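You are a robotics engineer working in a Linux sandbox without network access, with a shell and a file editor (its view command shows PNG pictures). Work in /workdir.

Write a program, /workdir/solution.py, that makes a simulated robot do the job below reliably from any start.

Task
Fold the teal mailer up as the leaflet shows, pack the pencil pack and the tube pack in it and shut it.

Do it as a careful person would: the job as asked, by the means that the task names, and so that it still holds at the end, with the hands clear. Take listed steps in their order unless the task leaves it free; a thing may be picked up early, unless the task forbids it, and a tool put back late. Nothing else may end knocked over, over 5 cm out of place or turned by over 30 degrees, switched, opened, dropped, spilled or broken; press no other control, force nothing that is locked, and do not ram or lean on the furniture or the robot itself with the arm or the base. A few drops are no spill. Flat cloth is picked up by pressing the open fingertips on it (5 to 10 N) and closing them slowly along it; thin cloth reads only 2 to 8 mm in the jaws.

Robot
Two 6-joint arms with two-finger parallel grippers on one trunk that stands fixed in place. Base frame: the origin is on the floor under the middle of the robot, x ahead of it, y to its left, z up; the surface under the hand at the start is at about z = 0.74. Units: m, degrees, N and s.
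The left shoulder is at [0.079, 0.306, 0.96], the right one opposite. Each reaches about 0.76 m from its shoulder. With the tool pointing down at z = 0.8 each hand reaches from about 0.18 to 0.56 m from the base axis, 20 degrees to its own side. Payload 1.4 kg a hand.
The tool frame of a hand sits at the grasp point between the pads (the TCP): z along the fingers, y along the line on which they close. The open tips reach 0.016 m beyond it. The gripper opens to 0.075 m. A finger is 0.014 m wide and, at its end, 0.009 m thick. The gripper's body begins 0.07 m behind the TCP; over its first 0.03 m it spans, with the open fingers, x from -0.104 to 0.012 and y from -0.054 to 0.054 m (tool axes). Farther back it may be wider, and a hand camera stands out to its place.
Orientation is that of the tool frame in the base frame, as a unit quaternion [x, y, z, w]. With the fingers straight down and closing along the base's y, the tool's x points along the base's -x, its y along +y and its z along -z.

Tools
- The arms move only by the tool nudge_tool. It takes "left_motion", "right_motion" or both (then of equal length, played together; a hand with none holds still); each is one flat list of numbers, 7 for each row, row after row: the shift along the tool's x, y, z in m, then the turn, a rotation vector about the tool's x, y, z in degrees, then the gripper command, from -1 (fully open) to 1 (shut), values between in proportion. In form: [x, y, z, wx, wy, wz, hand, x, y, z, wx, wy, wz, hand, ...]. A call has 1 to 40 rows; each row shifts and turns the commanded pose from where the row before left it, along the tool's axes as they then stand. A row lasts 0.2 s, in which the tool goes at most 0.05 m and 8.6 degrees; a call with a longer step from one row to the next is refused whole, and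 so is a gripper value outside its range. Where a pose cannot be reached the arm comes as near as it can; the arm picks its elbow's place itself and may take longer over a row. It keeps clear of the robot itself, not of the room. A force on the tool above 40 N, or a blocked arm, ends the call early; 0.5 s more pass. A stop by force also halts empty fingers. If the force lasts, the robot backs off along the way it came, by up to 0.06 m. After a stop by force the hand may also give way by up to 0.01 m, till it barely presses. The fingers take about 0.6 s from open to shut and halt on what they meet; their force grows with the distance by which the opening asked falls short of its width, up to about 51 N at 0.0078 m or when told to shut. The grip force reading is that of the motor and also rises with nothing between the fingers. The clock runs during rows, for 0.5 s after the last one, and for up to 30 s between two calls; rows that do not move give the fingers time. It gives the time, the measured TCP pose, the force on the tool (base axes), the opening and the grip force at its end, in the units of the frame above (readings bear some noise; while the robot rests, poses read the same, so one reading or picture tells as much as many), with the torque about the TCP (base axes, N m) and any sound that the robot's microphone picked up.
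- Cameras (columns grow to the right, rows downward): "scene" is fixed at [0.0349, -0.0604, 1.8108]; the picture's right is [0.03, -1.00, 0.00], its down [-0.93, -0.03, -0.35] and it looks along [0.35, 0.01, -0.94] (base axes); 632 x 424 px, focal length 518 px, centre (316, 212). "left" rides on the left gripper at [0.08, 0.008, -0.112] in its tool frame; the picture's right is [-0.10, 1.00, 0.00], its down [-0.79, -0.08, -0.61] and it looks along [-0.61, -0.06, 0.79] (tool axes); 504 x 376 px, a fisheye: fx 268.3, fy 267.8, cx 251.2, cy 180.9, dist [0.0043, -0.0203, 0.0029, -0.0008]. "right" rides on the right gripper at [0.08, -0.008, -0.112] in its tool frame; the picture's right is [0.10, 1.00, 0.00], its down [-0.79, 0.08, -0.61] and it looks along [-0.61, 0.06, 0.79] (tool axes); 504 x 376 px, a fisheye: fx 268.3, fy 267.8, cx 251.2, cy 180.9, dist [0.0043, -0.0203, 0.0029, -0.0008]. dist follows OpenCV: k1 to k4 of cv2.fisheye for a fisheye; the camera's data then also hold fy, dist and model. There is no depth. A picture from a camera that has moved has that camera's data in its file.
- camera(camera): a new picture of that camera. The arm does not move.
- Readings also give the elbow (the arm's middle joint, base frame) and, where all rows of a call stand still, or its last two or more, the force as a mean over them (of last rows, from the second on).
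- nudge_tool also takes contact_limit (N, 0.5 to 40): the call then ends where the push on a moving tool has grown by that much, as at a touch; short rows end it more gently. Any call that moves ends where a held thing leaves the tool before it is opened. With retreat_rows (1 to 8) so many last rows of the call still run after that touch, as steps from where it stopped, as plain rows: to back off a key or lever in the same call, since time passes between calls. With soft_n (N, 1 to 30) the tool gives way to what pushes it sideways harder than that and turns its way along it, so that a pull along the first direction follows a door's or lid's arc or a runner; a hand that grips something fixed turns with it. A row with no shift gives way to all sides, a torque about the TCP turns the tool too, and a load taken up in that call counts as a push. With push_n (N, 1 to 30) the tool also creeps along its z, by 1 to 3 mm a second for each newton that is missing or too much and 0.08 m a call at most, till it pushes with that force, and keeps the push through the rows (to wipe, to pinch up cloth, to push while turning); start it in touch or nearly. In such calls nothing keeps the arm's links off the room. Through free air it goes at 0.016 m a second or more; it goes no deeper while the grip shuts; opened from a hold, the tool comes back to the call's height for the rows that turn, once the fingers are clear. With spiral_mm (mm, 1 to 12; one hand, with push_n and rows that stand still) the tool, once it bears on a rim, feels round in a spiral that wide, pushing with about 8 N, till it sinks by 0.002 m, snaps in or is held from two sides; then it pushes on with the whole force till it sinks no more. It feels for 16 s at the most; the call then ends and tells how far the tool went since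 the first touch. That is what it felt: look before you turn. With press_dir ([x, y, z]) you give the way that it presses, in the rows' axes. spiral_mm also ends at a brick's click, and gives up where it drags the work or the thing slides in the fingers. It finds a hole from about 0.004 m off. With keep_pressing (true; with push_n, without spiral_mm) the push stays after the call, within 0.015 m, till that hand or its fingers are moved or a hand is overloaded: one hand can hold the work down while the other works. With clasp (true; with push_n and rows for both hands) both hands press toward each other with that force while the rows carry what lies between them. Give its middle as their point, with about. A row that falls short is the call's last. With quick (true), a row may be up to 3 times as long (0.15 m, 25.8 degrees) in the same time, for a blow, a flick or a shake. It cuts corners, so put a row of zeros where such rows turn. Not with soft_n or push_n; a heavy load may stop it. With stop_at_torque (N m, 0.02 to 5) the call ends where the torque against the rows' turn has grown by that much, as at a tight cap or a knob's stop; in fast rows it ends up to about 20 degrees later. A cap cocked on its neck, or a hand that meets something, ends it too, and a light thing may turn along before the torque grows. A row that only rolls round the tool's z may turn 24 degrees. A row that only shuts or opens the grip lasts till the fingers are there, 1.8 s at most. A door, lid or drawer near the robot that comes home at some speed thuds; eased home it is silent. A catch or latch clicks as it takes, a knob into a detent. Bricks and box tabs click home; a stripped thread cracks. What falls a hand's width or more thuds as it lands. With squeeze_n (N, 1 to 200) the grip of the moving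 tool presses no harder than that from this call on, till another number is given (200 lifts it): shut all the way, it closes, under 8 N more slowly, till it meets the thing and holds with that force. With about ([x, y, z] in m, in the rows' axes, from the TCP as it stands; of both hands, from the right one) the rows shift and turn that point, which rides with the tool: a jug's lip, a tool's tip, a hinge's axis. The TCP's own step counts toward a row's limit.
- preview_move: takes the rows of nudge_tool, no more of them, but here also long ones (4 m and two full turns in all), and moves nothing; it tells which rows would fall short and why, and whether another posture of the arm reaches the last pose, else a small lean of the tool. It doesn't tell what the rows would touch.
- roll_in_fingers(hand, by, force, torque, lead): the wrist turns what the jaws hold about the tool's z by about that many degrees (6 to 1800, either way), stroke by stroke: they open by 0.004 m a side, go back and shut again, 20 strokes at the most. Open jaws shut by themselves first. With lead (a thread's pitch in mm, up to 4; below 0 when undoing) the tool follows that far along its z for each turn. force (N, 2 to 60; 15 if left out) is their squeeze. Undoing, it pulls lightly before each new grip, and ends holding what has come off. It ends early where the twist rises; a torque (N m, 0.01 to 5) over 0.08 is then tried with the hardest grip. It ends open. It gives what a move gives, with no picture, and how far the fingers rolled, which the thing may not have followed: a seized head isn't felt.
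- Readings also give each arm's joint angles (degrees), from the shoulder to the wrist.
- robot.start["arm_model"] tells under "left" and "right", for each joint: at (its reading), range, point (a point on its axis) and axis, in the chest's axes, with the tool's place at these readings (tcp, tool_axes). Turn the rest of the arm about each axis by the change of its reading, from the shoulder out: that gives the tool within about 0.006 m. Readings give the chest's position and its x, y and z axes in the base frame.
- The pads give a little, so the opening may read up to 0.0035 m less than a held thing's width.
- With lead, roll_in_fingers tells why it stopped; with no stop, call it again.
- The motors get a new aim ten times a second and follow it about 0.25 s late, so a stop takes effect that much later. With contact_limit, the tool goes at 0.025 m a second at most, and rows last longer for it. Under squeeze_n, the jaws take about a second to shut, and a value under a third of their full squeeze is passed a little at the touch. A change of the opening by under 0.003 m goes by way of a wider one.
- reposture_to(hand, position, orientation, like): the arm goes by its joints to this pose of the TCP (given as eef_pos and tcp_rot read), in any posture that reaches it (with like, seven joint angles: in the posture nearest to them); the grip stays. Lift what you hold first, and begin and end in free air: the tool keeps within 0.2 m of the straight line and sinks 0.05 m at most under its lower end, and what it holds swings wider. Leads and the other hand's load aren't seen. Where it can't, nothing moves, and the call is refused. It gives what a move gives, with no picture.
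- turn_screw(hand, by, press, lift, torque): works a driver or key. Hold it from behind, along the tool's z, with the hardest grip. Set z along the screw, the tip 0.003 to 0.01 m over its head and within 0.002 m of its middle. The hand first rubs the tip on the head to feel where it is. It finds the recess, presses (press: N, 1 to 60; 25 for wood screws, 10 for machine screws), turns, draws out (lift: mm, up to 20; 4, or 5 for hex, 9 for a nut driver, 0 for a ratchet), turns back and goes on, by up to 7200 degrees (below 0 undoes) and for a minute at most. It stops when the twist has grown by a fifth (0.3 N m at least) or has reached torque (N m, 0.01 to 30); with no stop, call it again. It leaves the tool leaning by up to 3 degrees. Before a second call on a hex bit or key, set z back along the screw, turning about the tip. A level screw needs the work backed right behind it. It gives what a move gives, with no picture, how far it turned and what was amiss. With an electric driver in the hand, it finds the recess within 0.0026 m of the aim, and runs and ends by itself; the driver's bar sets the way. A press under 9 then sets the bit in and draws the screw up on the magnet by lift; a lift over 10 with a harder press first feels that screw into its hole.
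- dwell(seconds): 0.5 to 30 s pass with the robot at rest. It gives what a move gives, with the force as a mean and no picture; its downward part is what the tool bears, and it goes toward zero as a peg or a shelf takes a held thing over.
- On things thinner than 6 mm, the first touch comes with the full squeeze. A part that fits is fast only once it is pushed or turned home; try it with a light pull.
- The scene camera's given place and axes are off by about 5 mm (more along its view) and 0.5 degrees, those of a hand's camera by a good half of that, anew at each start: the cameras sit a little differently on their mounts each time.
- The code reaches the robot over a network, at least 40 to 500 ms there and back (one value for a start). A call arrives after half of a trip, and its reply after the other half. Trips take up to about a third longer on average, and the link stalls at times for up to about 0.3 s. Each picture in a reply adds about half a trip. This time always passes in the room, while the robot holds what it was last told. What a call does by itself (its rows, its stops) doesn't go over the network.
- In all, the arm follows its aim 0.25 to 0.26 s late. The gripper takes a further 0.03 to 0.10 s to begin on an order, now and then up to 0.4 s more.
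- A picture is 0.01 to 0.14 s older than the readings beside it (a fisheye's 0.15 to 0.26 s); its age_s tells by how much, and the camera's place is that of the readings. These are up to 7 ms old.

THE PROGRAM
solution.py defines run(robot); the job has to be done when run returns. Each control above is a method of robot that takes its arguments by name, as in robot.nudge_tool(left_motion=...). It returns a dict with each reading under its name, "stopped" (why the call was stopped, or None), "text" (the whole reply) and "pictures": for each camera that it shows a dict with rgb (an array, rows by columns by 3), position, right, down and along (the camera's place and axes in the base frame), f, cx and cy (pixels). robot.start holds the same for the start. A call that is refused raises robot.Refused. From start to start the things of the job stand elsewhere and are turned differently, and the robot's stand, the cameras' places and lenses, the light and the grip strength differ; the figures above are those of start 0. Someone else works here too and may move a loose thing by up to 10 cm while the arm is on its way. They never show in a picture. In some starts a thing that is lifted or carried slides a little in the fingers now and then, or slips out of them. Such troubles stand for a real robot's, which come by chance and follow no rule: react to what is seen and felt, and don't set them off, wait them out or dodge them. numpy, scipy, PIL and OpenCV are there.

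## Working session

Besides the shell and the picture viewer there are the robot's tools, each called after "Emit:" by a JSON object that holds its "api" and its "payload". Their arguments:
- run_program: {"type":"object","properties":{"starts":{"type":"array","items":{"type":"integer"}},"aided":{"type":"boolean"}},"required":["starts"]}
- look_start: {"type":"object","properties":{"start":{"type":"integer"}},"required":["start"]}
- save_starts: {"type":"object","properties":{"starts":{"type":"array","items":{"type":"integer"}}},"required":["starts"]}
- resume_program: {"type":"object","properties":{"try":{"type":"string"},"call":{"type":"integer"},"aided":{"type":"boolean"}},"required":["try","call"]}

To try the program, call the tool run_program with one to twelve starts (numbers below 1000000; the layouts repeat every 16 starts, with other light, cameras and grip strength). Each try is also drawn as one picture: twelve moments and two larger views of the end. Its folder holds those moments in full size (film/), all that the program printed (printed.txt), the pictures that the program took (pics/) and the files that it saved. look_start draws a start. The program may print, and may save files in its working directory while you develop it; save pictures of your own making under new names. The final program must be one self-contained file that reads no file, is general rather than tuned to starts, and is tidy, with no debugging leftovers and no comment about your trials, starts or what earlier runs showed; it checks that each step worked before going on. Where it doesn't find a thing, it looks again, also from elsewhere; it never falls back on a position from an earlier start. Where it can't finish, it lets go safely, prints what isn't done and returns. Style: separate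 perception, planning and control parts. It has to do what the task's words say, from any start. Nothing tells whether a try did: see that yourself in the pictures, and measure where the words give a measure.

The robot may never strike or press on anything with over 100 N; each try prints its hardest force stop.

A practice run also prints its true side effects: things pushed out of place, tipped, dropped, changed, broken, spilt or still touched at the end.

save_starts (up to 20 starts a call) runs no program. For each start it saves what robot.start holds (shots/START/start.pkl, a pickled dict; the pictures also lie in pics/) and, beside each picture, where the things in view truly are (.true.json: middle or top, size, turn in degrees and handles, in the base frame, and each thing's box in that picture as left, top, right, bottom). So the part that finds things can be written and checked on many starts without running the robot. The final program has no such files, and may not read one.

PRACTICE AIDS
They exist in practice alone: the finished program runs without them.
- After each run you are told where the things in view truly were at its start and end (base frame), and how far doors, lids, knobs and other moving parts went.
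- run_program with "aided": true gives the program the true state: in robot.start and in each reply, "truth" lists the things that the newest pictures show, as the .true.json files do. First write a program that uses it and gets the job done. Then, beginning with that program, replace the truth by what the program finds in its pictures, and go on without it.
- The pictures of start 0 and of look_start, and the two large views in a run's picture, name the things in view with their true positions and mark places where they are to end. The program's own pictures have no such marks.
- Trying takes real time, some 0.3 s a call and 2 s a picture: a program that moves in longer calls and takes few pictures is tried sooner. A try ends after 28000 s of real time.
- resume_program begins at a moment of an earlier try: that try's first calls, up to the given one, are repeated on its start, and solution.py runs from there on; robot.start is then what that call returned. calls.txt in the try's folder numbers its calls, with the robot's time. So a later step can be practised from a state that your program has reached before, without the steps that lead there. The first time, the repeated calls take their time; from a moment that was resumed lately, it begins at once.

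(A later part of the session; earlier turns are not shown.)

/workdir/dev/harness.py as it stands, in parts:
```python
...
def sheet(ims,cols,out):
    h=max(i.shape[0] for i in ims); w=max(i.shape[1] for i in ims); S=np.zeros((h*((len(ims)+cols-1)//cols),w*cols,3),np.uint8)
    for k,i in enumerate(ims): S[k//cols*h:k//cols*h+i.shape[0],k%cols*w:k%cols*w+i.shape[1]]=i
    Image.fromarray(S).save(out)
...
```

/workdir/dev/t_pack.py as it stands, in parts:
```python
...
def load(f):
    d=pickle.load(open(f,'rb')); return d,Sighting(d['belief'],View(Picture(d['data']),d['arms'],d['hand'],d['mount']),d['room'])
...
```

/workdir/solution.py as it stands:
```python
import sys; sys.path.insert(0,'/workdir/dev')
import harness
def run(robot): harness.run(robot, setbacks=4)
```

```bash
cd /workdir; cat src/b4_plans.py; cat dev/harness.py dev/show.sh
```

```text
from b3_strokes import *

HOME = np.eye(4)
DEPTH = 18


class Stations:
    """Where the mailer lies for each part of the work; for side 1 the right hand folds the long walls."""

    def __init__(self, room, side):
        def ahead(wish, clearance, support=0.08):
            return min(max(wish, room.edge + support), room.foot - clearance)

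        self.side = side
        self.front = table_pose(ahead(0.36, 0.225), -0.10 * side, -90 - 85 * side)
        self.back = table_pose(ahead(0.38, 0.225), -0.03 * side, -90 - 90 * side)
        self.sides = table_pose(ahead(0.375, 0.22, 0.066), 0, -90)
        self.lid = table_pose(ahead(0.395, 0.22), 0.025, -100)


def apart(A, B):
    """The distance and the turn between two poses on the table."""
    return np.linalg.norm(A[:2, 3] - B[:2, 3]), abs(wrap(yaw_of(A) - yaw_of(B)))


def slide(M, goal, shape, room):
    """Poses along the table from M to the goal that keep a mailer of this shape off the leaflet."""
    distance, degrees = apart(M, goal)
    count, poses = max(int(distance / 0.03), int(degrees / 10)) + 1, []
    for t in np.arange(1, count + 1) / count:
        S = table_pose(*(M[:2, 3] * (1 - t) + goal[:2, 3] * t), yaw_of(M) + t * wrap(yaw_of(goal) - yaw_of(M)))
        beyond = (shape @ S[0, :3] - 0.8 * shape[:, 2]).max() + S[0, 3] - room.foot + 0.012
        poses.append(shifted(S, -EX * max(beyond, 0)))
    return poses


class Hop:
    """One carry of the mailer by a flap, which is first pinched up if it lies flat."""

    def __init__(self, pinch, handle, standing, angle, path, margin):
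        self.pinch, self.handle, self.standing, self.angle, self.path, self.margin = pinch, handle, standing, angle, path, margin


class Porter:
    """Plans how the mailer is carried to a goal by its flaps, in one hop or by way of a second hold."""

    PLACES = {"front": (-60, -30, 30, 60), "tuck": (-35, 0, 35), "front ear+": (-8,), "front ear-": (8,),
              "wing+": (-12,), "wing-": (12,)}
    COST = {"front": 0.0, "tuck": 0.4, "front ear": 0.6, "wing": 1.5}

    def __init__(self, belief, room):
        self.room, self.ways = room, {}
        self.places = self.PLACES if belief.angle("back") < 12 else {"front": (-30, 30)}
        self.angles = {name: belief.angle(name) for name in self.places}
        self.shape = apply(inverse(belief.place()), belief.points())
        self.handles = {name: [Handle(name, hand, sense, along, pitch) for hand in HANDS for sense in (1, -1)
                               for along in self.places[name] for pitch in (-20, 0, 20)] for name in self.angles}

    def margin(self, handle, M, make, *settings):
        key = (handle, make.__name__, settings)
        if key not in self.ways:
            ways = make(HOME, *settings)
            self.ways[key] = sum(ways.values(), []) if isinstance(ways, dict) else ways if isinstance(ways, list) else [ways]
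        return least_comfort(handle.hand, self.ways[key], M)

    def pinch(self, name, M):
        """The best handle for pinching a flap up with both fingers over the table, and its margin."""
        def margin(handle):
            tips = apply(M @ handle.frame, np.array([[handle.root, 0, 0], [handle.length + 14, 0, 0]]) * MM)[:, 0]
            support = min(tips.min() - self.room.edge, self.room.foot - 0.02 - tips.max()) / MM
            least = support if support < 0 else min(support, self.margin(handle, M, handle.pinch_ways))
            return min(least, 10 + least / 100) if handle.pitch else least

        return max(((margin(handle), handle) for handle in self.handles[name]), key=lambda option: option[0])

    def holds(self, name, angle, M):
        """The ways to get hold of a flap at M, as hops that go nowhere yet."""
        margin, pinch = self.pinch(name, M) if angle < Handle.STANDING else (90, None)
        hops = []
        for standing in (True, False)[:1 + (name != "front" and angle < Handle.STANDING)]:
            lifted = angle >= (Handle.STANDING if standing else Handle.LOW)
            if lifted or margin > 0:
                entry = round(angle) if lifted else 42 if standing else 25
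                hops += [Hop(None if lifted else pinch, handle, standing, held, [],
                             min(90 if lifted else margin, self.margin(handle, M, handle.entry, entry, DEPTH, standing)))
                         for handle in self.handles[name] if standing or not handle.pitch for held in (62, 88)[standing:]]
        return [hop for hop in hops if hop.margin > 0]

    def along(self, hop, path):
        margin = hop.margin
        for M in path[::-2]:
            margin = min(margin, self.margin(hop.handle, M, hop.handle.held, hop.angle, DEPTH))
            if margin < 0:
                break
        return Hop(hop.pinch, hop.handle, hop.standing, hop.angle, path, margin)

    def cost(self, hop, onward=90):
        margin = min(hop.margin, onward)
        strain = 0.3 * (hop.handle.name != "front" and hop.angle > 62) + abs(hop.handle.pitch) / 200
        return self.COST[hop.handle.name.strip("+-")] + strain + 8 / min(margin - 1, 25) if margin > 2 else np.inf

    def stopovers(self, M, goal):
        turn_by = wrap(yaw_of(goal) - yaw_of(M))
        for yaw in yaw_of(M) + np.sign(turn_by) * np.arange(0, abs(turn_by) + 1, 15):
            for x in (0.35, 0.39, 0.43, 0.47):
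                for y in (-0.15, -0.075, 0, 0.075, 0.15):
                    path = slide(M, table_pose(x, y, yaw), self.shape, self.room)
                    points = apply(path[-1], self.shape)[:, 0]
                    if points.mean() > self.room.edge + 0.05 and points.min() > 0.12:
                        yield path

    def plan(self, M, goals):
        """The cheapest first hop, and the goal that it leads to."""
        holds = [hop for name, angle in self.angles.items() for hop in self.holds(name, angle, M)]
        options = []
        for goal in goals:
            path = slide(M, goal, self.shape, self.room)
            hops = [self.along(hop, path) for hop in holds]
            options += [(self.cost(hop) + (hop.handle.name != "front"), hop, goal) for hop in hops if hop.handle.name == "front"]
        if min((option[0] for option in options), default=np.inf) > 1.3:
            for goal in goals:
                for path in self.stopovers(M, goal):
                    hops = [hop for hop in (self.along(hop, path) for hop in holds) if hop.margin > 2]
                    rest = slide(path[-1], goal, self.shape, self.room)
                    for by_front in {hop.handle.name == "front" for hop in hops}:
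                        second = self.holds("front", 45 if by_front else self.angles["front"], path[-1])
                        onward = max((self.along(hop, rest).margin for hop in second), default=0)
                        further = 0 if onward > 2 else 3 + apart(path[-1], goal)[1] / 30
                        options += [(1 + further + len(path) / 100 + self.cost(hop, 90 if further else onward), hop, goal)
                                    for hop in hops if (hop.handle.name == "front") == by_front]
        for cost, hop, goal in sorted(options, key=lambda option: option[0]):
            if cost < np.inf and self.clear(hop, M):
                return hop, goal
        raise Setback("no hand can carry the mailer from where it lies")

    def clear(self, hop, M):
        leaflet = self.room.leaflet_points()
        ways = hop.handle.entry(M, 45 if hop.standing else 25, DEPTH, hop.standing)["near"]
        ways += [hop.handle.held(S, hop.angle, DEPTH) for S in hop.path] + (hop.pinch.pinch_ways(M) if hop.pinch else [])
        return all(thing_gap(way.T, way.opening, leaflet) > 0.01 for way in ways)


def working_area(M, path, stations, room):
    """Points on the table that the mailer and the fingers will pass over."""
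    flat = mailer_points(HOME, np.zeros(len(PANELS) - 1))[::3]
    cross = np.vstack([flat[abs(flat[:, 1]) < 0.06], cuboid((-245, 245), (-30, 0, 30), (0,))])
    poses = [M] + path + slide(path[-1], stations.front, flat, room) + slide(stations.front, stations.back, flat, room)
    areas = [apply(S, flat) for S in poses] + [apply(stations.back, cuboid((-40, 0, 40), (300,), (0,)))]
    return np.vstack(areas + [apply(S, cross) for S in slide(stations.back, stations.sides, cross, room)])[:, :2]


def distance_to(area, pack, P):
    return cKDTree(area).query(pack.points(P)[:, :2])[0].min()


def parking_places(pack, P, area, room):
    """Places on the pack's side of the table, clear of the area and handy for its hand, the best first."""
    side = np.sign(P[1, 3]) or 1
    taken = np.vstack([area, room.points(but=pack)[:, :2]])
    places = [table_pose(x, y * side, yaw) for x in np.arange(max(room.edge + 0.08, 0.34), 0.56, 0.04)
              for y in (0.26, 0.31, 0.36, 0.41, 0.46) for yaw in (0, 45, 90, 135)]
    tree = cKDTree(taken)

    def merit(Q):
        gap = tree.query(pack.points(Q)[:, :2])[0].min()
        return 8 * min(gap, 0.06) - np.hypot(Q[0, 3] - 0.42, abs(Q[1, 3]) - 0.33)

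    return sorted(places, key=merit, reverse=True)[:12]


def in_mailer(P, margin=0.0):
    return abs(P[0, 3]) < 0.075 + margin and abs(P[1, 3]) < 0.045 + margin / 2


def berthed(pack, P):
    """Whether a pack, given in the mailer's frame, leaves room for the wings and the tuck flap."""
    u, v, w = pack.points(P).T / MM
    return -64 < u.min() and u.max() < 70 and -30 < v.min() and P[2, 3] < pack.berth[2] + 0.01


class Transfer:
    """A hand's pose in a pack's frame before and after the jaws shut, and its pose where it sets the pack down."""

    def __init__(self, hand, pick, grip, place, margin):
        self.hand, self.pick, self.grip, self.place, self.margin = hand, pick, grip, place, margin


def plan_transfer(pack, P, places, points, opening, awkward=False):
    """The best way to move a pack to one of the places; awkward grips, askew or off its middle, only if allowed."""
    def margin(hand, T, width):
        least = min(comfort(hand, Way(T)), comfort(hand, Way(shifted(T, UP * 0.045))), 25)
        return least if least < 3 else min(least, 2 * thing_gap(T, width, points) / MM + 8)

    options = []
    twists = [(0, 0, 0)] + list(itertools.product((0, -15, 15, -30, 30), (0, -10, 10), (0, -0.25, 0.25)))[1:] * awkward
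    for hand, roll, pitch, (skew, lean, along) in itertools.product(HANDS, (0, 180), (-40, -25, -10, 0, 10, 25), twists):
        R = aim(0, 0, roll) @ turn(EY, pitch)
        grip = pose([along * pack.size[0], 0, 0.006 + 0.007 * sind(abs(pitch))] - R[:, 2] * TIP, R)
        pick = pose(R=turn(UP, skew) @ turn(EX, lean)) @ grip
        first = margin(hand, P @ pick, opening)
        strain = abs(pitch) / 8 + abs(skew) / 3 + abs(lean) / 2 + 16 * abs(along)
        for rank, half_turn in itertools.product(range(len(places) if first > 3 else 0), (0, 180)):
            place = places[rank] @ pose(R=turn(UP, half_turn)) @ grip
            if KINEMATICS[hand].margin(place) > 3:
                options.append((first - strain - rank / 2, Transfer(hand, pick, grip, place, first)))
    best, best_score = None, -np.inf
    for bound, transfer in sorted(options, key=lambda option: -option[0]):
        if bound < best_score:
            break
        second = margin(transfer.hand, transfer.place, pack.size[1] + 0.008)
        score = bound - max(transfer.margin - second, 0)
        if second > 3 and score > best_score:
            best, best_score = transfer, score
    return best
"""dev harness: logs truth against belief, saves views and states"""
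import os
for v in ('OMP_NUM_THREADS','OPENBLAS_NUM_THREADS'): os.environ[v]='1'
import sys,pickle,copyreg,time,traceback,inspect,os
sys.path.insert(0,'/workdir/dev')
import program as pg
from program import *
from PIL import Image
cv2.setNumThreads(1)
NAMES={'front wall':'front','back wall':'back','lid':'lid','tuck flap':'tuck'}
for a,t in (('right','+'),('left','-')):
    NAMES.update({f'{a} front ear':'front ear'+t,f'{a} back ear':'back ear'+t,f'{a} lid wing':'wing'+t,f'{a} outer wall':'outer'+t,f'{a} wall top':'top'+t,f'{a} inner wall':'inner'+t})
SHORT=lambda k:k.replace('front ear','fe').replace('back ear','be').replace('outer','out').replace('inner','in')
def get_pack(n): return next(p for p in PACKS if p.name==n)
copyreg.pickle(Pack,lambda p:(get_pack,(p.name,)))
f0=lambda v:'['+' '.join('%.0f'%x for x in v)+']'
def overlay(s,x,o=None,match=None,scale=1.25,text=''):
    if o is None: o,_=s.outline(x); match=np.ones(len(o.pixels))
    im=s.picture.rgb.copy(); edge=cv2.Canny(s.clear.astype(np.uint8)*255,50,100)>0; im[edge]=(90,90,255)
    im=cv2.resize(im,None,fx=scale,fy=scale,interpolation=cv2.INTER_CUBIC)
    for p,m,c in zip(o.pixels,match,o.crease):
        cv2.circle(im,tuple(int(round(a)) for a in (p+.5)*scale-.5),1,((255,255,0) if not c else (255,255,255)) if m>.4 else (255,0,0),-1)
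    cv2.putText(im,text,(4,14),0,.5,(255,255,0)); return im
def sheet(ims,cols,out):
    h=max(i.shape[0] for i in ims); w=max(i.shape[1] for i in ims); S=np.zeros((h*((len(ims)+cols-1)//cols),w*cols,3),np.uint8)
    for k,i in enumerate(ims): S[k//cols*h:k//cols*h+i.shape[0],k%cols*w:k%cols*w+i.shape[1]]=i
    Image.fromarray(S).save(out)
class Stop(BaseException): pass
SKIP={'need','_call','move_together','call','_take','go','view','look','learn','attempt','run','<lambda>','<listcomp>','<genexpr>','hooked'}
def where():
    f=sys._getframe(1); out=[]
    while f:
        if f.f_code.co_filename.endswith(('program.py','solution.py')) and f.f_code.co_name not in SKIP and f.f_code.co_qualname!='Rig.move': out.append((f.f_code.co_name,f.f_lineno-f.f_code.co_firstlineno))
        f=f.f_back
    return '<'.join('%s:%d'%o if k==0 else o[0] for k,o in enumerate(out[:2]))
class Spy:
    def __init__(s,r):
        s.r=r; s.start=r.start; s.n=0; s.ang={}; s.shown={}; s.M=None; s.tilt=0; s.things={}; s.last=r.start; s.Refused=r.Refused; s.rig=None
        s.file=open('log.txt','w',buffering=1); s.note(r.start); s.pics={}; s.pending=None; s.wall={}
    def say(s,*a): print(*a,file=s.file)
    def note(s,res):
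        s.fresh=set()
        for t in res.get('truth',[]):
            n=t['name'].replace('teal mailer ',''); s.things[n]=t
            if n in NAMES: s.ang[NAMES[n]]=t['now']; s.fresh.add(NAMES[n])
            if n=='teal mailer': s.M=table_pose(*t['centre'][:2],t['yaw']); s.tilt=t['tilt']
        if 'left_eef_pos' in res: s.last=res
    def packs(s):
        out=''
        for p in PACKS:
            t=s.things.get(p.name)
            if t and s.M is not None:
                c=np.array(t['centre']); l=apply(inverse(s.M),c)
                out+=' %s%s'%(p.name[:3],f0([*l*1e3,wrap(t['yaw']-yaw_of(s.M),180),t.get('tilt',0)])+'in' if np.hypot(*l[:2])<.09 else f0([*c*1e3,t['yaw'],t.get('tilt',0)]))
        return out
    def state(s,full=False):
        if s.M is None: return ''
        ang=' '.join('%s=%.0f%s'%(SHORT(k),v,'' if k in s.fresh else '*') for k,v in sorted(s.ang.items()) if (abs(v)>1.5 if full else abs(v-s.shown.get(k,0))>1.5))
        s.shown.update({k:v for k,v in s.ang.items() if abs(v-s.shown.get(k,0))>1.5})
        pk=s.packs(); new=full or pk!=s.shown.get('pk'); s.shown['pk']=pk
        return f0([*s.M[:2,3]*1e3,yaw_of(s.M)])+('' if not s.tilt else 'tilt%d'%s.tilt)+' '+ang+(pk if new else '')
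    def __getattr__(s,k):
        def call(**kw):
            w0=time.time()
            try: res=getattr(s.r,k)(**kw)
            except s.r.Refused as e: s.n+=1; s.say(s.n,where(),'REFUSED',e); raise
            s.n+=1; s.note(res); s.wall[k]=s.wall.get(k,0)+time.time()-w0
            extra={a:b for a,b in res.items() if b and not a.startswith(('left_','right_','chest','left joints','right joints')) and a not in('taken','time','text','pictures','truth') and not a.startswith(('stops so','head pan'))}
            if k=='camera': s.pics[kw['camera']]=(s.n,res['pictures'][kw['camera']])
            else: s.pending=(s.n,where(),[h for h in HANDS if h+'_motion' in kw],extra)
            return {a:b for a,b in res.items() if a!='truth'}
        return call
def hook(cls,name):
    def deco(fn):
        orig=getattr(cls,name)
        def hooked(*a,**k): return fn(orig,*a,**k)
        setattr(cls,name,hooked)
    return deco
def install(cfg,spy):
    @hook(Rig,'_take')
    def _(orig,rig,reply):
        want={h:a.way for h,a in rig.arms.items()}
        try: return orig(rig,reply)
        finally:
            n,w,hands,extra=spy.pending; M=rig.M; out=[]
            for h,a in rig.arms.items():
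                if h in hands or np.linalg.norm(want[h].force)>3:
                    p=want[h].point; now=apply(inverse(M)@a.pose,p); wish=apply(inverse(M)@want[h].T,p)
                    out.append('|%s%s e%s r%s F%s w%.1f g%.0f'%(h[0].upper(),f0(now*1e3),f0((now-wish)*1e3),f0(np.degrees(M[:3,:3].T@log_rot(a.pose[:3,:3]@want[h].T[:3,:3].T))),f0(M[:3,:3].T@a.force),a.width*1e3,reply[h+'_gripper_force']))
            spy.say(n,w,'t%.0f/%.0f'%(reply['time'],time.time()-cfg['t0']),spy.state(),*out,extra or '')
    @hook(Rig,'view')
    def _(orig,rig,camera):
        v=orig(rig,camera); v.n,data=spy.pics[camera]; v.camera=camera
        os.makedirs('views',exist_ok=True)
        pickle.dump(dict(data=data,arms=v.arms,hand=v.hand,mount=v.mount,belief=rig.belief,room=rig.room,ang=dict(spy.ang),fresh=spy.fresh,M=spy.M,tilt=spy.tilt,things=dict(spy.things),where=where()),open('views/%03d.pkl'%v.n,'wb'))
        return v
    orig_track=pg.track
    def track(belief,view,*a):
        t0=time.process_time(); fit=orig_track(belief,view,*a); dt=time.process_time()-t0
        b=copy.deepcopy(belief); b.x,b.P=fit.x,fit.P; err=''
        if spy.M is not None:
            D=inverse(spy.M)@b.place()
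            err='dM'+f0([*D[:2,3]*1e3,yaw_of(D)])+' '+' '.join('%s %.0f/%.0f'%(SHORT(k),b.angle(k),v) for k,v in sorted(spy.ang.items()) if abs(b.angle(k)-v)>4 and (k in spy.fresh))
        spy.say('  ',view.n,'LOOK',view.camera,where(),'good' if fit.good else 'sound' if fit.sound else 'BAD','n%.0f s%.2f a%.2f'%(fit.support,fit.share,fit.agreement),'loc'+f0(fit.x[40:43]*1e3),err,fit.amiss or '','%.1fs'%dt)
        Image.fromarray(overlay(fit.sighting,fit.x,fit.outline,fit.match,1.25 if view.hand else 1,'%d %s'%(view.n,where()))).save('views/%03d.jpg'%view.n,quality=88)
        return fit
    pg.track=track
    @hook(Rig,'choose')
    def _(orig,rig,hand,*g):
        merits=[]; f=Sighting.fit
        def fit(s,r): x=f(s,r); merits.append(x); return x
        Sighting.fit=fit
        try: k=orig(rig,hand,*g); return k
        finally:
            Sighting.fit=f; best=max(merits,key=lambda x:x.merit); D=inverse(spy.M)@rig.M
            spy.say('  ',spy.n,'CHOOSE',hand,where(),[round(x.merit) for x in merits],'n%.0f s%.2f a%.2f'%(best.support,best.share,best.agreement),'dM'+f0([*D[:2,3]*1e3,yaw_of(D)]))
            Image.fromarray(overlay(best.sighting,best.x,best.outline,best.match,1.25,'%d %s'%(spy.n,where()))).save('views/%03d.jpg'%spy.n,quality=88)
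    orig_find=pg.find_pack
    def find_pack(sighting,pack,*a,**k):
        t0=time.process_time(); P,q=orig_find(sighting,pack,*a,**k); t=spy.things.get(pack.name)
        spy.say('  ',spy.n,'PACK',pack.name,sighting.hand,where(),'q%.2f'%q,f0([*P[:3,3]*1e3,yaw_of(P)]),'err'+f0([*(P[:2,3]-t['centre'][:2])*1e3,wrap(yaw_of(P)-t['yaw'],180)]) if t else '','%.1fs'%(time.process_time()-t0))
        return P,q
    pg.find_pack=find_pack
    @hook(Room,'chart')
    def _(orig,room,s): orig(room,s); spy.say('   ROOM edge %.3f foot %.3f'%(room.edge,room.foot),room.leaflet[:2,1].round(2))
    @hook(Porter,'plan')
    def _(orig,porter,M,goals):
        t0=time.process_time(); hop,goal=orig(porter,M,goals); d=lambda h:h and (h.name,h.hand,h.sense,h.along,h.pitch)
        spy.say('   HOP pinch',d(hop.pinch),'hold',d(hop.handle),hop.standing,hop.angle,'to',f0([*hop.path[-1][:2,3]*1e3,yaw_of(hop.path[-1])]),'goal',f0([*goal[:2,3]*1e3,yaw_of(goal)]),'margin %.0f'%hop.margin,'%.1fs'%(time.process_time()-t0))
        return hop,goal
    @hook(Setback,'__init__')
    def _(orig,e,*a):
        orig(e,*a); e.where=where()
    @hook(Job,'attempt')
    def _(orig,job,name,step):
        save(job,spy,'step%d.pkl'%job.done); line='STEP %d %s call %d t%.0f wall %.0f'%(job.done,name,spy.n,spy.last['time'],time.time()-cfg['t0'])
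        spy.say(line,spy.state(True)); cfg['trail'].append('%d@%d'%(job.done,spy.n))
        if job.done>=cfg.get('until',99): raise Stop()
        def watched():
            try: return step()
            except Exception as e:
                if not isinstance(e,Setback): e.where=traceback.format_exc()[-700:]
                spy.say('SETBACK',e.where,e); print('call',spy.n,e.where,spy.state(True)); cfg['setbacks']=cfg.get('setbacks',0)-1
                if cfg['setbacks']<0: print('SETBACK',e); raise Stop()
                raise
        return orig(job,name,watched)
    for cls,names in ((Flaps,'pinch tip_up clamp hop crease_front crease_back'),(Sides,'hold_front hold_wall pin turn_ears stand_back_wall roll_wall press_ridge'),(Packs,'take'),(Lid,'stand turn_wing lower press_down square')):
        for name in names.split():
            def wrapper(orig,obj,*a,name=name,**k):
                save(cfg['job'],spy,'s%03d_%s.pkl'%(spy.n,name),[x for x in a if not callable(x)]); return orig(obj,*a,**k)
            if hasattr(cls,name): hook(cls,name)(wrapper)
def save(job,spy,name,args=()):
    robot,job.rig.robot=job.rig.robot,None
    pickle.dump(dict(job=job,n=spy.n,ang=spy.ang,M=spy.M,things=spy.things,args=args),open(name,'wb')); job.rig.robot=robot
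def run(robot,**cfg):
    spy=Spy(robot); spy.say(time.ctime()); cfg['t0']=time.time(); cfg['trail']=[]; install(cfg,spy)
    try:
        if cfg.get('resume'):
            d=pickle.load(open('/workdir/runs/'+cfg['resume'],'rb')); job=d['job']; job.rig.robot=spy; spy.n=d['n']
            spy.ang={**d['ang'],**spy.ang}; spy.things={**d['things'],**spy.things}; spy.M=d['M'] if spy.M is None else spy.M
            if 'left_eef_pos' in robot.start:
                for a in job.rig.arms.values(): a.take(robot.start)
            else: spy.last=dict(time=0)
        else: job=Job(spy)
        cfg['job']=job; job.spy_args=d.get('args') if cfg.get('resume') else None
        cfg.get('main',Job.run)(job)
    except Stop: pass
    except Exception:
        tb=traceback.format_exc(); spy.say(tb); print(tb[-900:])
    spy.say('END',spy.state(True)); print('END',' '.join(cfg['trail']),'n',spy.n,'t%.0f wall%.0f'%(spy.last['time'],time.time()-cfg['t0']),spy.state(True))
    spy.say('wall',{k:round(v) for k,v in spy.wall.items()},'cpu %.0f'%time.process_time(),'rss',__import__('resource').getrusage(0).ru_maxrss//1000)
#!/bin/bash
# show.sh RUN FROM TO
cut -c1-230 /workdir/runs/$1/log.txt | sed -n "/^ *${2:-1} /,/^ *${3:-9999} /p" | sed 's/ r\[-\?[01] -\?[01] -\?[01]\]//g; s/ e\[-\?[012] -\?[012] -\?[012]\]//g; s/ F\[-\?[012] -\?[012] -\?[012]\]//g; s/<[a-z_]* t/ t/; s/ g0\b//g; s/ loc\[-\?[012] -\?[012] -\?[012]\]//'
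```

```bash
cd /workdir; cut -c1-260 runs/081_start8/log.txt | head -60; grep -n "PACK\|SETBACK" runs/081_start0/log.txt | cut -c1-200 | head -60
```

```text
Mon Dec 21 17:58:57 2026
STEP 0 find the things call 0 t0 wall 1 [302 -113 -81]  pen[283 226 748 -61 0] tub[562 -282 748 -2 0]
1 retire:5<find_things t4/6 [302 -113 -81]  |L[300 271 235] e[-0 1 1] r[-0 -0 0] F[1 -0 2] w74.9 g0 |R[300 -268 235] e[0 2 1] r[1 -1 0] F[2 1 1] w75.2 g0 
   ROOM edge 0.160 foot 0.645 [-0.05 -0.22]
   4 LOOK right find_things:10 good n174 s0.97 a0.99 loc[-0 0 -0] dM[8 6 -2]   3.8s
   2 LOOK scene find_things:10 good n117 s0.97 a0.94 loc[0 0 0] dM[5 2 -0]   3.2s
   3 LOOK left find_things:10 good n87 s0.97 a1.00 loc[1 -1 1] dM[1 -0 -0]   3.0s
   ROOM edge 0.200 foot 0.645 [ 0.08 -0.38]
   4 PACK pencil pack right find:11<find_things q0.51 [283 219 740 125] err[0 -7 6] 1.8s
   4 PACK pencil pack None find:11<find_things q0.86 [282 221 740 118] err[-1 -5 -1] 1.7s
   4 PACK pencil pack left find:11<find_things q0.90 [282 225 740 119] err[-1 -1 -0] 1.8s
   4 PACK tube pack right find:11<find_things q0.46 [281 615 740 45] err[-281 897 47] 1.7s
   4 PACK tube pack None find:11<find_things q0.47 [448 -623 740 145] err[-114 -341 -33] 1.7s
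   4 PACK tube pack left find:11<find_things q0.51 [768 617 740 138] err[206 899 -40] 1.8s
5 retire:5<inspect t30/145 [302 -113 -81]  |R[274 -44 233] e[1 1 -1] r[-0 -0 -0] F[-0 -1 -0] w75.2 g0 
SETBACK route:3<route the left hand cannot reach [0.768 0.617 0.88 ]
6 retire:5<withdraw t32/148 [302 -113 -81]  |L[-499 77 235] e[-1 0 1] r[0 0 0] F[0 1 0] w74.9 g0 
7 retire:5<survey t34/151 [302 -113 -81]  |L[-379 57 235] e[1 -1 1] r[0 -0 0] F[-0 1 0] w74.9 g0 |R[153 -26 235] e[-1 0 1] r[0 0 -0] F[0 0 0] w75.2 g0 
   8 LOOK left survey:4 good n93 s0.99 a1.00 loc[0 -0 1] dM[-0 -3 -0]   3.8s
   9 LOOK right survey:4 good n174 s0.97 a0.99 loc[-1 0 -0] dM[2 -0 0]   4.5s
   ROOM edge 0.200 foot 0.645 [ 0.08 -0.38]
   10 LOOK scene find_things:10 good n115 s0.97 a0.99 loc[0 0 0] dM[1 -1 -0]   3.2s
   12 LOOK right find_things:10 good n174 s0.97 a0.99 loc[-1 1 -0] dM[2 0 0]   3.8s
   11 LOOK left find_things:10 good n93 s0.98 a1.00 loc[0 -0 1] dM[1 -0 0]   3.3s
   ROOM edge 0.200 foot 0.645 [ 0.08 -0.38]
   12 PACK tube pack None find:11<find_things q0.46 [580 -549 740 141] err[18 -267 -37] 1.6s
   12 PACK tube pack right find:11<find_things q0.44 [471 -579 740 142] err[-91 -297 -36] 1.6s
   12 PACK tube pack left find:11<find_things q0.54 [754 615 740 134] err[192 897 -44] 1.6s
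13 retire:5<inspect t63/250 [302 -113 -81]  |R[273 -42 232] e[1 3 -2] r[-0 0 -0] F[-1 -1 -0] w75.2 g0 
SETBACK route:3<route the left hand cannot reach [0.754 0.615 0.88 ]
14 retire:5<withdraw t65/252 [302 -113 -81]  |L[-499 78 232] e[-1 0 -2] r[-1 0 0] F[0 -0 1] w74.9 g0 
15 retire:5<survey t67/253 [302 -113 -81]  |L[-380 57 231] e[-0 -1 -3] r[-1 0 0] F[-1 -0 -0] w74.9 g0 |R[152 -28 234] e[-1 -1 0] r[0 0 0] F[-0 1 1] w75.2 g0 
   16 LOOK left survey:4 good n91 s0.98 a1.00 loc[0 -0 1] dM[1 -1 0]   3.2s
   17 LOOK right survey:4 good n174 s0.97 a0.99 loc[-0 0 -0] dM[2 -0 0]   3.4s
   ROOM edge 0.200 foot 0.645 [ 0.08 -0.38]
   18 LOOK scene find_things:10 good n115 s0.96 a0.99 loc[0 0 0] dM[1 -0 0]   3.3s
   20 LOOK right find_things:10 good n174 s0.96 a0.99 loc[-0 0 -0] dM[2 0 0]   3.3s
   19 LOOK left find_things:10 good n91 s0.98 a1.00 loc[0 -0 1] dM[2 -0 0]   3.1s
   ROOM edge 0.200 foot 0.649 [ 0.08 -0.38]
   20 PACK tube pack None find:11<find_things q0.45 [581 -549 740 138] err[19 -267 -40] 1.8s
   20 PACK tube pack right find:11<find_things q0.43 [501 -606 740 142] err[-61 -324 -36] 1.7s
   20 PACK tube pack left find:11<find_things q0.55 [755 617 740 139] err[193 899 -39] 1.8s
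21 retire:5<inspect t94/333 [302 -113 -81]  |R[271 -46 234] e[-1 -1 0] r[0 -0 0] F[1 -1 -1] w75.2 g0 
SETBACK route:3<route the left hand cannot reach [0.755 0.617 0.88 ]
22 retire:5<withdraw t96/335 [302 -113 -81]  |L[-498 80 237] e[0 2 2] r[1 0 0] F[1 1 0] w74.9 g0 
23 retire:5<survey t99/338 [302 -113 -81]  |L[-379 61 237] e[1 2 2] r[1 -0 0] F[-1 -0 0] w74.9 g0 |R[151 -26 233] e[-2 0 -1] r[-0 0 0] F[-1 -2 0] w75.2 g0 
   24 LOOK left survey:4 good n95 s0.99 a1.00 loc[0 -0 0] dM[1 -1 0]   3.8s
   25 LOOK right survey:4 good n175 s0.97 a0.99 loc[0 0 0] dM[2 -1 0]   3.1s
   ROOM edge 0.200 foot 0.649 [ 0.08 -0.38]
   26 LOOK scene find_things:10 good n114 s0.96 a0.99 loc[0 0 0] dM[1 0 0]   3.1s
   28 LOOK right find_things:10 good n175 s0.97 a0.99 loc[0 1 0] dM[2 0 0]   3.2s
   27 LOOK left find_things:10 good n94 s0.98 a1.00 loc[0 -0 0] dM[1 0 0]   3.1s
   ROOM edge 0.200 foot 0.649 [ 0.08 -0.23]
   28 PACK tube pack None find:11<find_things q0.49 [782 -340 740 60] err[220 -58 62] 1.8s
   28 PACK tube pack right find:11<find_things q0.42 [481 -551 740 148] err[-81 -269 -30] 1.7s
   28 PACK tube pack left find:11<find_things q0.58 [706 614 740 129] err[144 896 -49] 1.6s
29 retire:5<inspect t126/416 [302 -113 -81]  |R[274 -43 234] e[2 3 0] r[-0 0 0] F[-1 -0 0] w75.2 g0 
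SETBACK route:3<route the left hand cannot reach [0.706 0.614 0.88 ]
30 retire:5<withdraw t128/419 [302 -113 -81]  |L[-499 77 231] e[-0 -0 -3] r[-1 -0 0] F[0 -0 1] w74.9 g0 
31 retire:5<survey t130/421 [302 -113 -81]  |L[-379 56 231] e[1 -2 -3] r[-1 -0 0] F[-0 -1 1] w74.9 g0 |R[152 -28 235] e[-1 -1 1] r[0 0 0] F[0 2 0] w75.2 g0 
9:   4 PACK pencil pack right find:11<find_things q0.07 [198 -44 740 164] err[-293 -278 75] 1.8s
10:   4 PACK pencil pack None find:11<find_things q0.27 [485 194 740 86] err[-6 -40 -3] 1.7s
11:   4 PACK pencil pack left find:11<find_things q0.29 [478 226 740 122] err[-13 -8 33] 1.6s
14:   7 PACK pencil pack left spot:5<inspect q0.87 [492 233 742 88] err[1 -1 -1] 0.5s
15:   7 PACK tube pack right find:11<find_things q0.51 [359 621 740 36] err[-201 1074 -72] 1.6s
16:   7 PACK tube pack None find:11<find_things q0.45 [766 -622 740 35] err[206 -169 -73] 1.8s
17:   7 PACK tube pack left find:11<find_things q0.54 [771 616 740 137] err[211 1069 29] 1.6s
18:SETBACK route:3<route the left hand cannot reach [0.771 0.616 0.88 ]
29:   15 PACK tube pack right find:11<find_things q0.83 [559 -458 740 108] err[-1 -5 -0] 1.7s
30:   15 PACK tube pack None find:11<find_things q0.45 [766 -622 740 35] err[206 -169 -73] 1.6s
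31:   15 PACK tube pack left find:11<find_things q0.46 [311 -551 740 143] err[-249 -98 35] 1.8s
34:   18 PACK tube pack right spot:5<inspect q0.98 [562 -454 742 107] err[2 -1 -1] 0.6s
39:   21 PACK pencil pack left spot:5<take q0.91 [494 229 742 88] err[3 -5 -1] 0.5s
95:SETBACK tip_up:23<pinch stopped in row 5 (right hand): the arm was blocked (hand on something outside); the commanded pose is now the measured one
301:   275 PACK pencil pack left spot:5<take q0.96 [417 361 742 -1] err[2 -3 -1] 0.5s
310:   284 PACK pencil pack left spot:5<stow q0.87 [374 1 742 91] err[5 -8 -1] 0.4s
314:   287 PACK tube pack right spot:5<take q0.98 [557 -460 742 107] err[-3 -7 -1] 0.5s
323:   296 PACK tube pack right spot:5<stow q1.00 [369 -2 760 90] err[0 2 -2] 0.4s
370:SETBACK choose:9<is_shut the right hand's camera does not find the mailer
```

```bash
cd /workdir; cat src/b3_strokes.py
```

```text
from b2_planning import *


def perch(hand, x=0.30, y=0.39, z=0.99, roll=35, lean=0):
    """Open jaws high over the table, the camera looking ahead and inward."""
    return Way(pose([x, y * SIDE[hand], z], aim(lean, 0, 180 - roll * SIDE[hand])), OPEN)


PERCHES = [(0.30, 0.27, 0.99, 25), (0.40, 0.16, 0.95, 0), (0.27, 0.24, 0.94, 0, 20), (0.42, 0.40, 0.95, -10), (0.27, 0.16, 0.97, 60)]


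def aim(lean_u, lean_v, roll):
    """A hand that points down, leans toward +u and +v, and has its camera at the azimuth roll."""
    return exp_rot(np.radians([-lean_v, lean_u, 0])) @ frame(-UP, np.array([cosd(roll), sind(roll), 0]))


def lookout(hand, spot):
    """Open jaws over a spot, which the hand's camera then sees clear of the fingers."""
    home = unit((KINEMATICS[hand].shoulder - spot) * [1, 1, 0])
    attitudes = [turn(np.cross(UP, home), lean) @ aim(0, 0, roll) for lean in (0, 20, -20) for roll in range(0, 360, 45)]
    return max((Way(pose(spot - 0.14 * R[:, 2], R), OPEN) for R in attitudes), key=lambda way: min(comfort(hand, way), 25))


def at(M, p, R, side=1, opening=0, force=(0, 0, 0), point=(0, 0, TIP)):
    """The way that puts a point of the tool at p in the frame M, mirrored in u for side -1; p and opening in mm."""
    flip, handed = np.array([side, 1, 1]), np.array([1, side, 1])
    point = np.array(point) * handed
    R = flip[:, None] * R * handed
    T = pose(np.array(p) * MM * flip - R @ point, R)
    return Way(M @ T, opening * MM, M[:3, :3] @ (np.array(force) * flip), point)


def backed(way, back, up=0.0):
    """The way drawn back along the fingers and raised."""
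    return Way(shifted(way.T, UP * up - way.T[:3, 2] * back), way.opening)


def ray(degrees):
    return np.array([cosd(degrees), sind(degrees)])


def tip_corners(R):
    """The corners of the shut fingertips from their middle, in mm."""
    return np.array([[x, y, 0] for x in (-7, 7) for y in (-8, 8)]) @ R.T


def rest_angle(peak):
    """Where a crease springs back to from this angle."""
    return max(0.6 * (peak - 14), 0.0)


class Handle:
    """A place on a flap's free edge and how a hand is turned to it. x runs outward from the crease, in mm."""

    PRESS, HEEL, LOW, STANDING = 24, -45.5, 21, 36

    def __init__(self, name, hand, sense, along, pitch=0):
        panel = PANELS[INDEX[name]]
        out = np.cross(UP, panel.axis)
        self.name, self.hand, self.sense, self.along, self.pitch = name, hand, sense, along, pitch
        self.length = ((panel.outline - panel.hinge) @ out).max() / MM
        self.frame = pose(panel.hinge + panel.axis * along * MM, np.column_stack([out, -panel.axis, UP]))
        self.root, self.lift = self.length - 77, 48 if name == "tuck" else 40

    def way(self, M, x, w, lean, offset=0, opening=0, force=(0, 0), pitched=1.0):
        """The fingertips' middle, or a point offset outward from it, at x and w; the hand leans outward."""
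        R = aim(lean, 0, -90 * self.sense) @ turn(EY, self.pitch * pitched)
        return at(M @ self.frame, (x, 0, w), R, 1, opening, (force[0], 0, force[1]), (0, -self.sense * offset * MM, TIP))

    def where(self, M, T, offset):
        return apply(inverse(M @ self.frame) @ T, [0, -self.sense * offset * MM, TIP])[::2] / MM

    def tipped(self, M, T):
        """The share of a pinch's lift by which a hand has tipped."""
        x, _, w = T[:3, 2] @ (M @ self.frame)[:3, :3]
        return float(np.clip((3.5 - np.degrees(np.arctan2(-x, -w))) / (self.lift + 3.5), 0, 1))

    def held(self, M, angle, depth, opening=0, up=0, press=0):
        x, w = (self.length - depth) * ray(angle)
        return self.way(M, x, w + 1.5 + up, 90 - angle, 0, opening, (0, -press))

    def pinching(self, M, x, w, lift=0.0, press=0, heel=HEEL, opening=75):
        """The inner finger's heel on the flap's root; the hand tips inward about it by this share of the lift."""
        return self.way(M, x, w, 3.5 - lift * (self.lift + 3.5), heel, opening, (-press * min(lift, 0.2), -press), lift ** 2)

    def pinch_ways(self, M):
        """The extremes of a pinch: one finger presses beside the crease while the other lifts the edge."""
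        return [self.pinching(M, self.root, 60)] + [self.pinching(M, self.root, 0, lift, self.PRESS) for lift in (1, 0, 0.5, 0.75)]

    def entry(self, M, angle, depth, standing):
        """The ways by which the jaws close on a standing flap from above, or on a low one from beyond its edge."""
        x, w = self.length * ray(angle)
        if standing:
            w = min(self.length - depth, w - 13)
            x = (x + w * cosd(angle) / sind(angle)) / 2
            return {"near": [self.way(M, x, w + 50, 2, 0, 40)], "astride": [self.way(M, x, w, 2, 0, 40)],
                    "close": [self.way(M, x, w, 2, 0, opening) for opening in (20, 10, 0, 0, 0)] + [self.held(M, 88, depth)]}
        x, w = x + 8.3 - 0.62 * depth, max(w - 6.9 - 0.79 * depth, 5)
        return {"near": [self.way(M, x + 30, w + up, 38, 26, 36) for up in (50, 10)],
                "astride": [self.way(M, x + out, w, 38, 26, 36) for out in (25, 0)],
                "close": [self.way(M, x, w + 1, 38, 12, 8)] + [self.way(M, x - 2, w + 7, 38, 8) for _ in range(3)] + [self.held(M, 62, depth)]}


def back_wall_ways(M, handle, back, lid, tuck):
    """With the tuck clamped, pull a flat back wall and the lid up taut; then, clamped on the lid, fold the wall over and back."""
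    def chain(wall, lid, lean, beyond, opening=0, pull=0):
        x, w = 58 * ray(wall) + 99.5 * ray(lid) + beyond * ray(lean)
        return handle.way(M, x, w + 1.5, 90 - lean, 0, opening, pull * ray(lid))

    def deep(wall, push, opening=0, beyond=-24):
        lid = max(44 + (wall - 42) * 0.22, wall - 86)
        return chain(wall, lid, lid, beyond, opening, -push)

    wall, slope = (42, 44) if back < 12 else (back, back + lid)
    gape = 40 if back < 12 and tuck < 40 else 60
    fold = ((55, 0), (70, 0), (85, 0), (100, 0), (115, 2), (130, 4), (142, 5), (150, 8), (158, 12))
    return {"pull": [chain(t, t, max(57, t), 33, pull=4) for t in (5, 15, 30, 45, 60, 70, 80)],
            "lower": [chain(t, t, max(48, t), 33, pull=2) for t in (65, 52, 42)], "open": [chain(42, 44, 46, 33, gape)],
            "near": [chain(wall, slope, max(slope + tuck / 2, 36), 80, gape)],
            "slide": [chain(wall, slope, max(slope, 36), -24, gape)], "clamp": [chain(wall, slope, max(slope, 36), -24)],
            "fold": [deep(*key) for key in fold if key[0] > wall],
            "crease": [deep(*key) for key in ((165, 17), (171, 22), (175, 27))],
            "stand": [deep(*key) for key in ((168, 15), (158, 8), (145, 4), (130, 0), (115, 0), (100, 0), (92, 0))],
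            "free": [deep(92, 0, 70)], "leave": [deep(92, 0, 70, 70)]}


def floor_hold(M, side, up=0, press=0, out=0):
    return at(M, (20, -20 - out, 3 + up), aim(0, -28, 0), side, 0, (0, 0, -press), (0, FINGER, TIP))


def front_hold(M, side, u, w, lean, opening=0, wall=90, press=0):
    return at(M, (u, -51.5 - 50 * cosd(wall), w), aim(lean, 0, 0), side, opening, (0, 0, -press))


# Fingertip u, v, w; the hand's leans and roll; the ear's angle where it is being pushed.
EAR_KEYS = {
    "back": [(160, 104, 60, 55, 0, -86, None), (140, 104, 27, 60, 4, -84, None), (103, 102, 24, 61, 4, -82, None),
             (105, 72, 24, 60, 2, -86, -20), (116, 49, 23, 55, 0, -90, 20), (109, 30, 21, 50, -14, -100, 60),
             (89, 19, 18, 44, -24, -114, 100), (68, 24, 16, 38, -24, -134, 135), (54, 35, 14, 26, -23, -153, 164)],
    "front": [(126, -85, 70, 35, -16, -134, None), (117, -78, 20, 35, -14, -134, None),
              (119, -50, 20, 35, -14, -136, 20), (109, -29, 20, 35, -12, -144, 60),
              (89, -19, 20, 33, -5, -152, 100), (69, -23, 19, 35, 3, -154, 135), (58, -32, 19, 35, 10, -154, 162)]}


def ear_ways(M, side, wall):
    """A shut fingertip gets behind an ear, sweeps it in well past square, and leaves."""
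    keys, sense = EAR_KEYS[wall], 1 if wall == "back" else -1

    def way(key, push=True):
        force, a = np.zeros(3), key[6]
        if push and a is not None:
            along, across = np.array([cosd(a), -sense * sind(a), 0]), np.array([sind(a), sense * cosd(a), 0])
            force = (0.4 * max(a, 0) + 12) / 27 * (0.45 * along - across)
        return at(M, key[:3], aim(*key[3:6]), side, 0, force)

    behind = sum(key[6] is None for key in keys)
    leave = [keys[-2], keys[-3], (112, sense * 24, 24, *keys[-4][3:]), (125, sense * 10, 76, *keys[-4][3:])]
    return {"above": [way(keys[0])], "behind": [way(key) for key in keys[1:behind]],
            "hook": [way(key) for key in keys[behind:-4]], "sweep": [way(key) for key in keys[-4:]],
            "leave": [way(key, False) for key in leave]}


def ear_grip(M, side, wall, opening, up=0, press=0):
    """Jaws astride the back ear, with the back wall at this angle."""
    R = turn(EX, wall - 90)
    return at(M, R @ [0, -24, 40] + [85, 51.5, 1.5 + up], R @ aim(0, -25, -90), side, opening, (0, -press / 2, -press))


# The three creases of a side flap; the fingertip's distance along the inner wall; lean; opening; push.
SIDE_KEYS = [(26, 14, 6, 36, 42, 0, 0.6), (45, 16, 8, 27, 40, 0, 0.8), (72, 18, 9, 20, 38, 20, 1.2), (90, 30, 14, 18, 36, 36, 2.5),
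             (90, 55, 18, 21, 34, 42, 3), (90, 75, 22, 27, 30, 46, 2.7), (90, 85, 37, 33, 18, 45, 2.5), (90, 88, 57, 38, 2, 36, 2.5),
             (90, 86, 71, 41, -8, 33, 2), (90, 80, 100, 42, -8, 15.5, 0), (90, 85, 95, 42, 0, 9.7, 0)]


def side_way(M, side, key, curl=0):
    """The inner finger on the inner wall, which may be curled up already; the other finger keeps outside the outer wall."""
    outer, top, inner, along, lean, opening, push = key
    inner = max(inner, min(curl * (1.2 + push / 4), 48))
    normal = np.insert(ray(outer + top + inner - 90), 1, 0)
    u, w = [88, 1.5] + 58.3 * ray(outer) + 6.7 * ray(outer + top) + along * ray(outer + top + inner)
    R = turn(EY, lean) @ aim(0, -12, -90)
    corner = min((np.array([0, opening / 2 + y, 0]) for y in (0, 8)), key=lambda c: R @ c @ normal)
    return at(M, [u, -10, w] + 1.5 * normal - R @ corner, R, side, opening, -push * normal)


def side_tip(M, side, u, w):
    return at(M, (u, -10, w), turn(EY, 42) @ aim(0, -12, -90), side)


def tilted(M, side, degrees):
    """The mailer raised on this side, about the other end of its floor."""
    edge, R = np.array([-side * HALF_LENGTH, 0, 0]), turn(EY, -side * degrees)
    return M @ pose(edge - R @ edge, R)


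def wall_hold(M, side, opening, up=0, press=0):
    """Jaws astride a finished side wall."""
    return Way(shifted(side_way(M, side, SIDE_KEYS[-1]).T, UP * up * MM), opening * MM, -UP * press)


def ridge_way(M, side, w, press=0):
    return at(M, (81, 0, w), aim(15, -12, 0), side, 0, (0, 0, -press))


def lid_frame(back, lid):
    """From the lid's crease: u, along the lid, and toward its inner face."""
    return pose(np.array([0, *([51.5, 1.5] + 58 * ray(back))]) * MM, turn(EX, back + lid))


def raise_lid_ways(M, lid):
    """Open jaws slide over the lid's right edge, stand it up and clamp it."""
    def way(frame_, p, attitude, opening, rear=True, press=0):
        point = (0, -opening / 2 * MM * rear, TIP)
        return at(M, apply(frame_, np.array(p) * MM) / MM, aim(*attitude), 1, opening, (0, 0, -press), point)

    leaning, upright = lid_frame(89, lid - 89), lid_frame(89, 1)
    return {"astride": [way(leaning, (42, 72, -7), (60, 5, -42), 75, False)],
            "raise": [way(leaning, (52, 70, -12), (57, 4, -34), 70), way(lid_frame(89, -25), (52, 60, -5), (51, 2, -18), 60),
                      way(upright, (50, 55, -2), (45, 0, 0), 40)],
            "clamp": [way(upright, (50, 55, 0), (45, 0, 0), 0)], "hold": [way(upright, (50, 55, 0), (45, 0, 0), 0, press=7)]}


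class Wing:
    """How a hand rolls one of the lid's wings flat against the lid, and then holds the lid there."""

    def __init__(self, side, lean, roll, along, clamp):
        self.side, self.lean, self.roll, self.along, self.clamp = side, lean, roll, along, clamp
        self.name, self.hand = "wing" + TAG[side], HAND_AT[side]

    def on_lid(self, M, p, lid=0, opening=0, force=(0, 0, 0)):
        L = lid_frame(90, lid)
        return at(M, apply(L, np.array(p) * MM) / MM, turn(EX, lid) @ aim(self.lean, 0, self.roll), self.side, opening, L[:3, :3] @ force)

    def key(self, M, angle, radius=35, push=1, behind=13):
        """One finger on the wing's outer face; the other keeps behind the lid."""
        u, inward = 77 + radius * cosd(angle) + 1.5 * sind(angle), radius * sind(angle) - 1.5 * cosd(angle)
        pad = inward - 8 * np.clip((105 - angle) / 30, 0, 1)
        rear = min(pad, -behind)
        force = push * (angle > 0) * 1.7 * (0.4 * angle + 12) / radius * np.array([-sind(angle), 0, cosd(angle)])
        return self.on_lid(M, (u + 7 * cosd(self.lean), self.along - 7 * sind(self.lean), (pad + rear) / 2), 0, pad - rear, force)

    def ways(self, M):
        return {"above": [backed(self.key(M, -20), 0.015, 0.04)], "behind": [self.key(M, -20)],
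                "turn": [self.key(M, *key) for key in ((5, 34), (25, 36), (45, 39), (65, 39))],
                "roll": [self.key(M, angle) for angle in (85, 105, 125)],
                "clamp": [self.key(M, 140, 30, behind=10), self.on_lid(M, self.clamp)],
                "hold": [self.on_lid(M, self.clamp, force=(0, -2.5, 0))],
                "leave": [self.on_lid(M, self.clamp)] + [self.key(M, angle, push=0) for angle in (140, 120, 95, 75)]
                + [Way(shifted(self.key(M, 75).T, M[:3, :3] @ [self.side * 0.05, 0, 0.04]))]}


LEFT_WING, RIGHT_WING = Wing(-1, 62, 180, 62, (60, 60, 1.5)), Wing(1, 45, 0, 58, (52, 53, 1.5))


def tuck_way(M, lid, tuck, lean, radius=38, push=1, off=0):
    """A shut fingertip on the tuck's outer face; the lid's angle counts from upright."""
    R, normal = aim(42, lean, 0), np.array([0, *ray(lid + tuck)])
    p = np.array([0, *([51.5, 59.5] + 99.5 * ray(90 + lid) + radius * ray(90 + lid + tuck))])
    force = -normal * push * (tuck > 0) * 2.7 * (0.4 * tuck + 12) / radius
    return at(M, p + normal * (1.5 + off - (tip_corners(R) @ normal).min()), R, 1, 0, force)


# The tuck flap's angle and the hand's lean; then, call by call, the lid's angle and the tuck flap's.
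TUCK_KEYS = [(5, 4), (25, 4), (45, 3), (65, 0), (85, -3), (100, -6), (114, -8)]
STEER_KEYS = [[(lid, 114) for lid in range(5, 31, 5)], [(lid, 114) for lid in range(35, 56, 5)], [(60, 114), (64, 113)], [(68, 111), (71, 109)]]


def steer_ways(M, lid, tuck):
    """Both hands lower the lid: the left one turns it, the right one keeps the tuck bent in."""
    finger = tuck_way(M, lid, tuck, max(-8 - lid / 4, -22), 38 - lid / 8)
    clamp = LEFT_WING.on_lid(M, LEFT_WING.clamp, lid, force=(0, 0, (0.4 * lid + 12) / 20))
    clamp.force += -finger.force - 2 * UP
    return clamp, finger


def lid_top(M, v, w, press=0):
    return at(M, (0, v, w), aim(30, -10, 0), 1, 0, (0, 0, -press))


def beside_lid(M):
    """Open jaws beside the box, their camera low enough to see a gap under the lid."""
    return at(M, (160, 0, 80), aim(28, 0, 0), 1, 75)


def square_ways(M, out, up=0, push=0):
    """A shut fingertip before the front wall and one behind the back wall."""
    return {HAND_AT[side]: at(M, (0, -side * (62 + out), 44 + up), aim(42, -2 - 6 * side, 0), side, 0, (0, side * push, 0)) for side in (1, -1)}
```

```bash
cd /workdir; cat dev/t_pack.py; python - <<'E'
import sys,pickle
sys.path.insert(0,'dev')
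from harness import *
ims=[]
for r,ns in (('081_start8',(2,3,4)),('081_start0',(2,3,4))):
    for n in ns:
        d=pickle.load(open(f'runs/{r}/views/{n:03d}.pkl','rb')); ims.append(d['data']['rgb'])
sheet(ims,3,'tmp/a.png')
E
```

```text
import sys,glob; sys.path.insert(0,'/workdir/dev')
from harness import *
from multiprocessing import Pool
def load(f):
    d=pickle.load(open(f,'rb')); return d,Sighting(d['belief'],View(Picture(d['data']),d['arms'],d['hand'],d['mount']),d['room'])
def one(f):
    d=pickle.load(open(f,'rb'))
    if not any(k in d['where'] for k in ('find','more_views','survey','spot','genexpr')): return []
    st=pickle.load(open(f.split('/views')[0]+'/step1.pkl','rb')) if os.path.exists(f.split('/views')[0]+'/step1.pkl') else None
    if d['M'] is None: return []
    if d['room'].edge==0:
        later=pickle.load(open(sorted(glob.glob(f.split('/views')[0]+'/views/*.pkl'))[-1],'rb')); d['room'].edge=later['room'].edge; d['belief'].x[:]=later['belief'].x
        d['belief'].expect_place(d['M'],.001,1); d['belief'].x[Belief.ANGLES]=0
    s=Sighting(d['belief'],View(Picture(d['data']),d['arms'],d['hand'],d['mount']),d['room']); out=[]
    for p in PACKS:
        t=d['things'].get(p.name)
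        if not t: continue
        d['room'].empty={}
        P,q=find_pack(s,p,d['room']); e=np.linalg.norm(P[:2,3]-t['centre'][:2])*1e3
        out.append((p.name,f[5:],d['hand'],q,e,abs(wrap(yaw_of(P)-t['yaw'],180))))
    return out
if __name__=='__main__':
    fs=sorted(f for r in sys.argv[1:] for f in glob.glob('runs/%s/views/*.pkl'%r))
    with Pool(2) as pool: res=sum(pool.map(one,fs,1),[])
    pickle.dump(res,open('tmp/packs.pkl','wb'))
    for p in PACKS:
        r=[x for x in res if x[0]==p.name]; good=[x for x in r if x[4]<30 and x[5]<20]; bad=[x for x in r if x not in good]
        print(p.name,len(r),'good q:',np.histogram([x[3] for x in good],[-1,.3,.4,.5,.6,.7,.8,.9,1.1])[0],'bad q:',np.histogram([x[3] for x in bad],[-1,.3,.4,.5,.6,.7,.8,.9,1.1])[0])
        for x in sorted(bad,key=lambda x:-x[3])[:5]: print('   ',x[1],x[2],'q%.2f e%.0f a%.0f'%x[3:])
```

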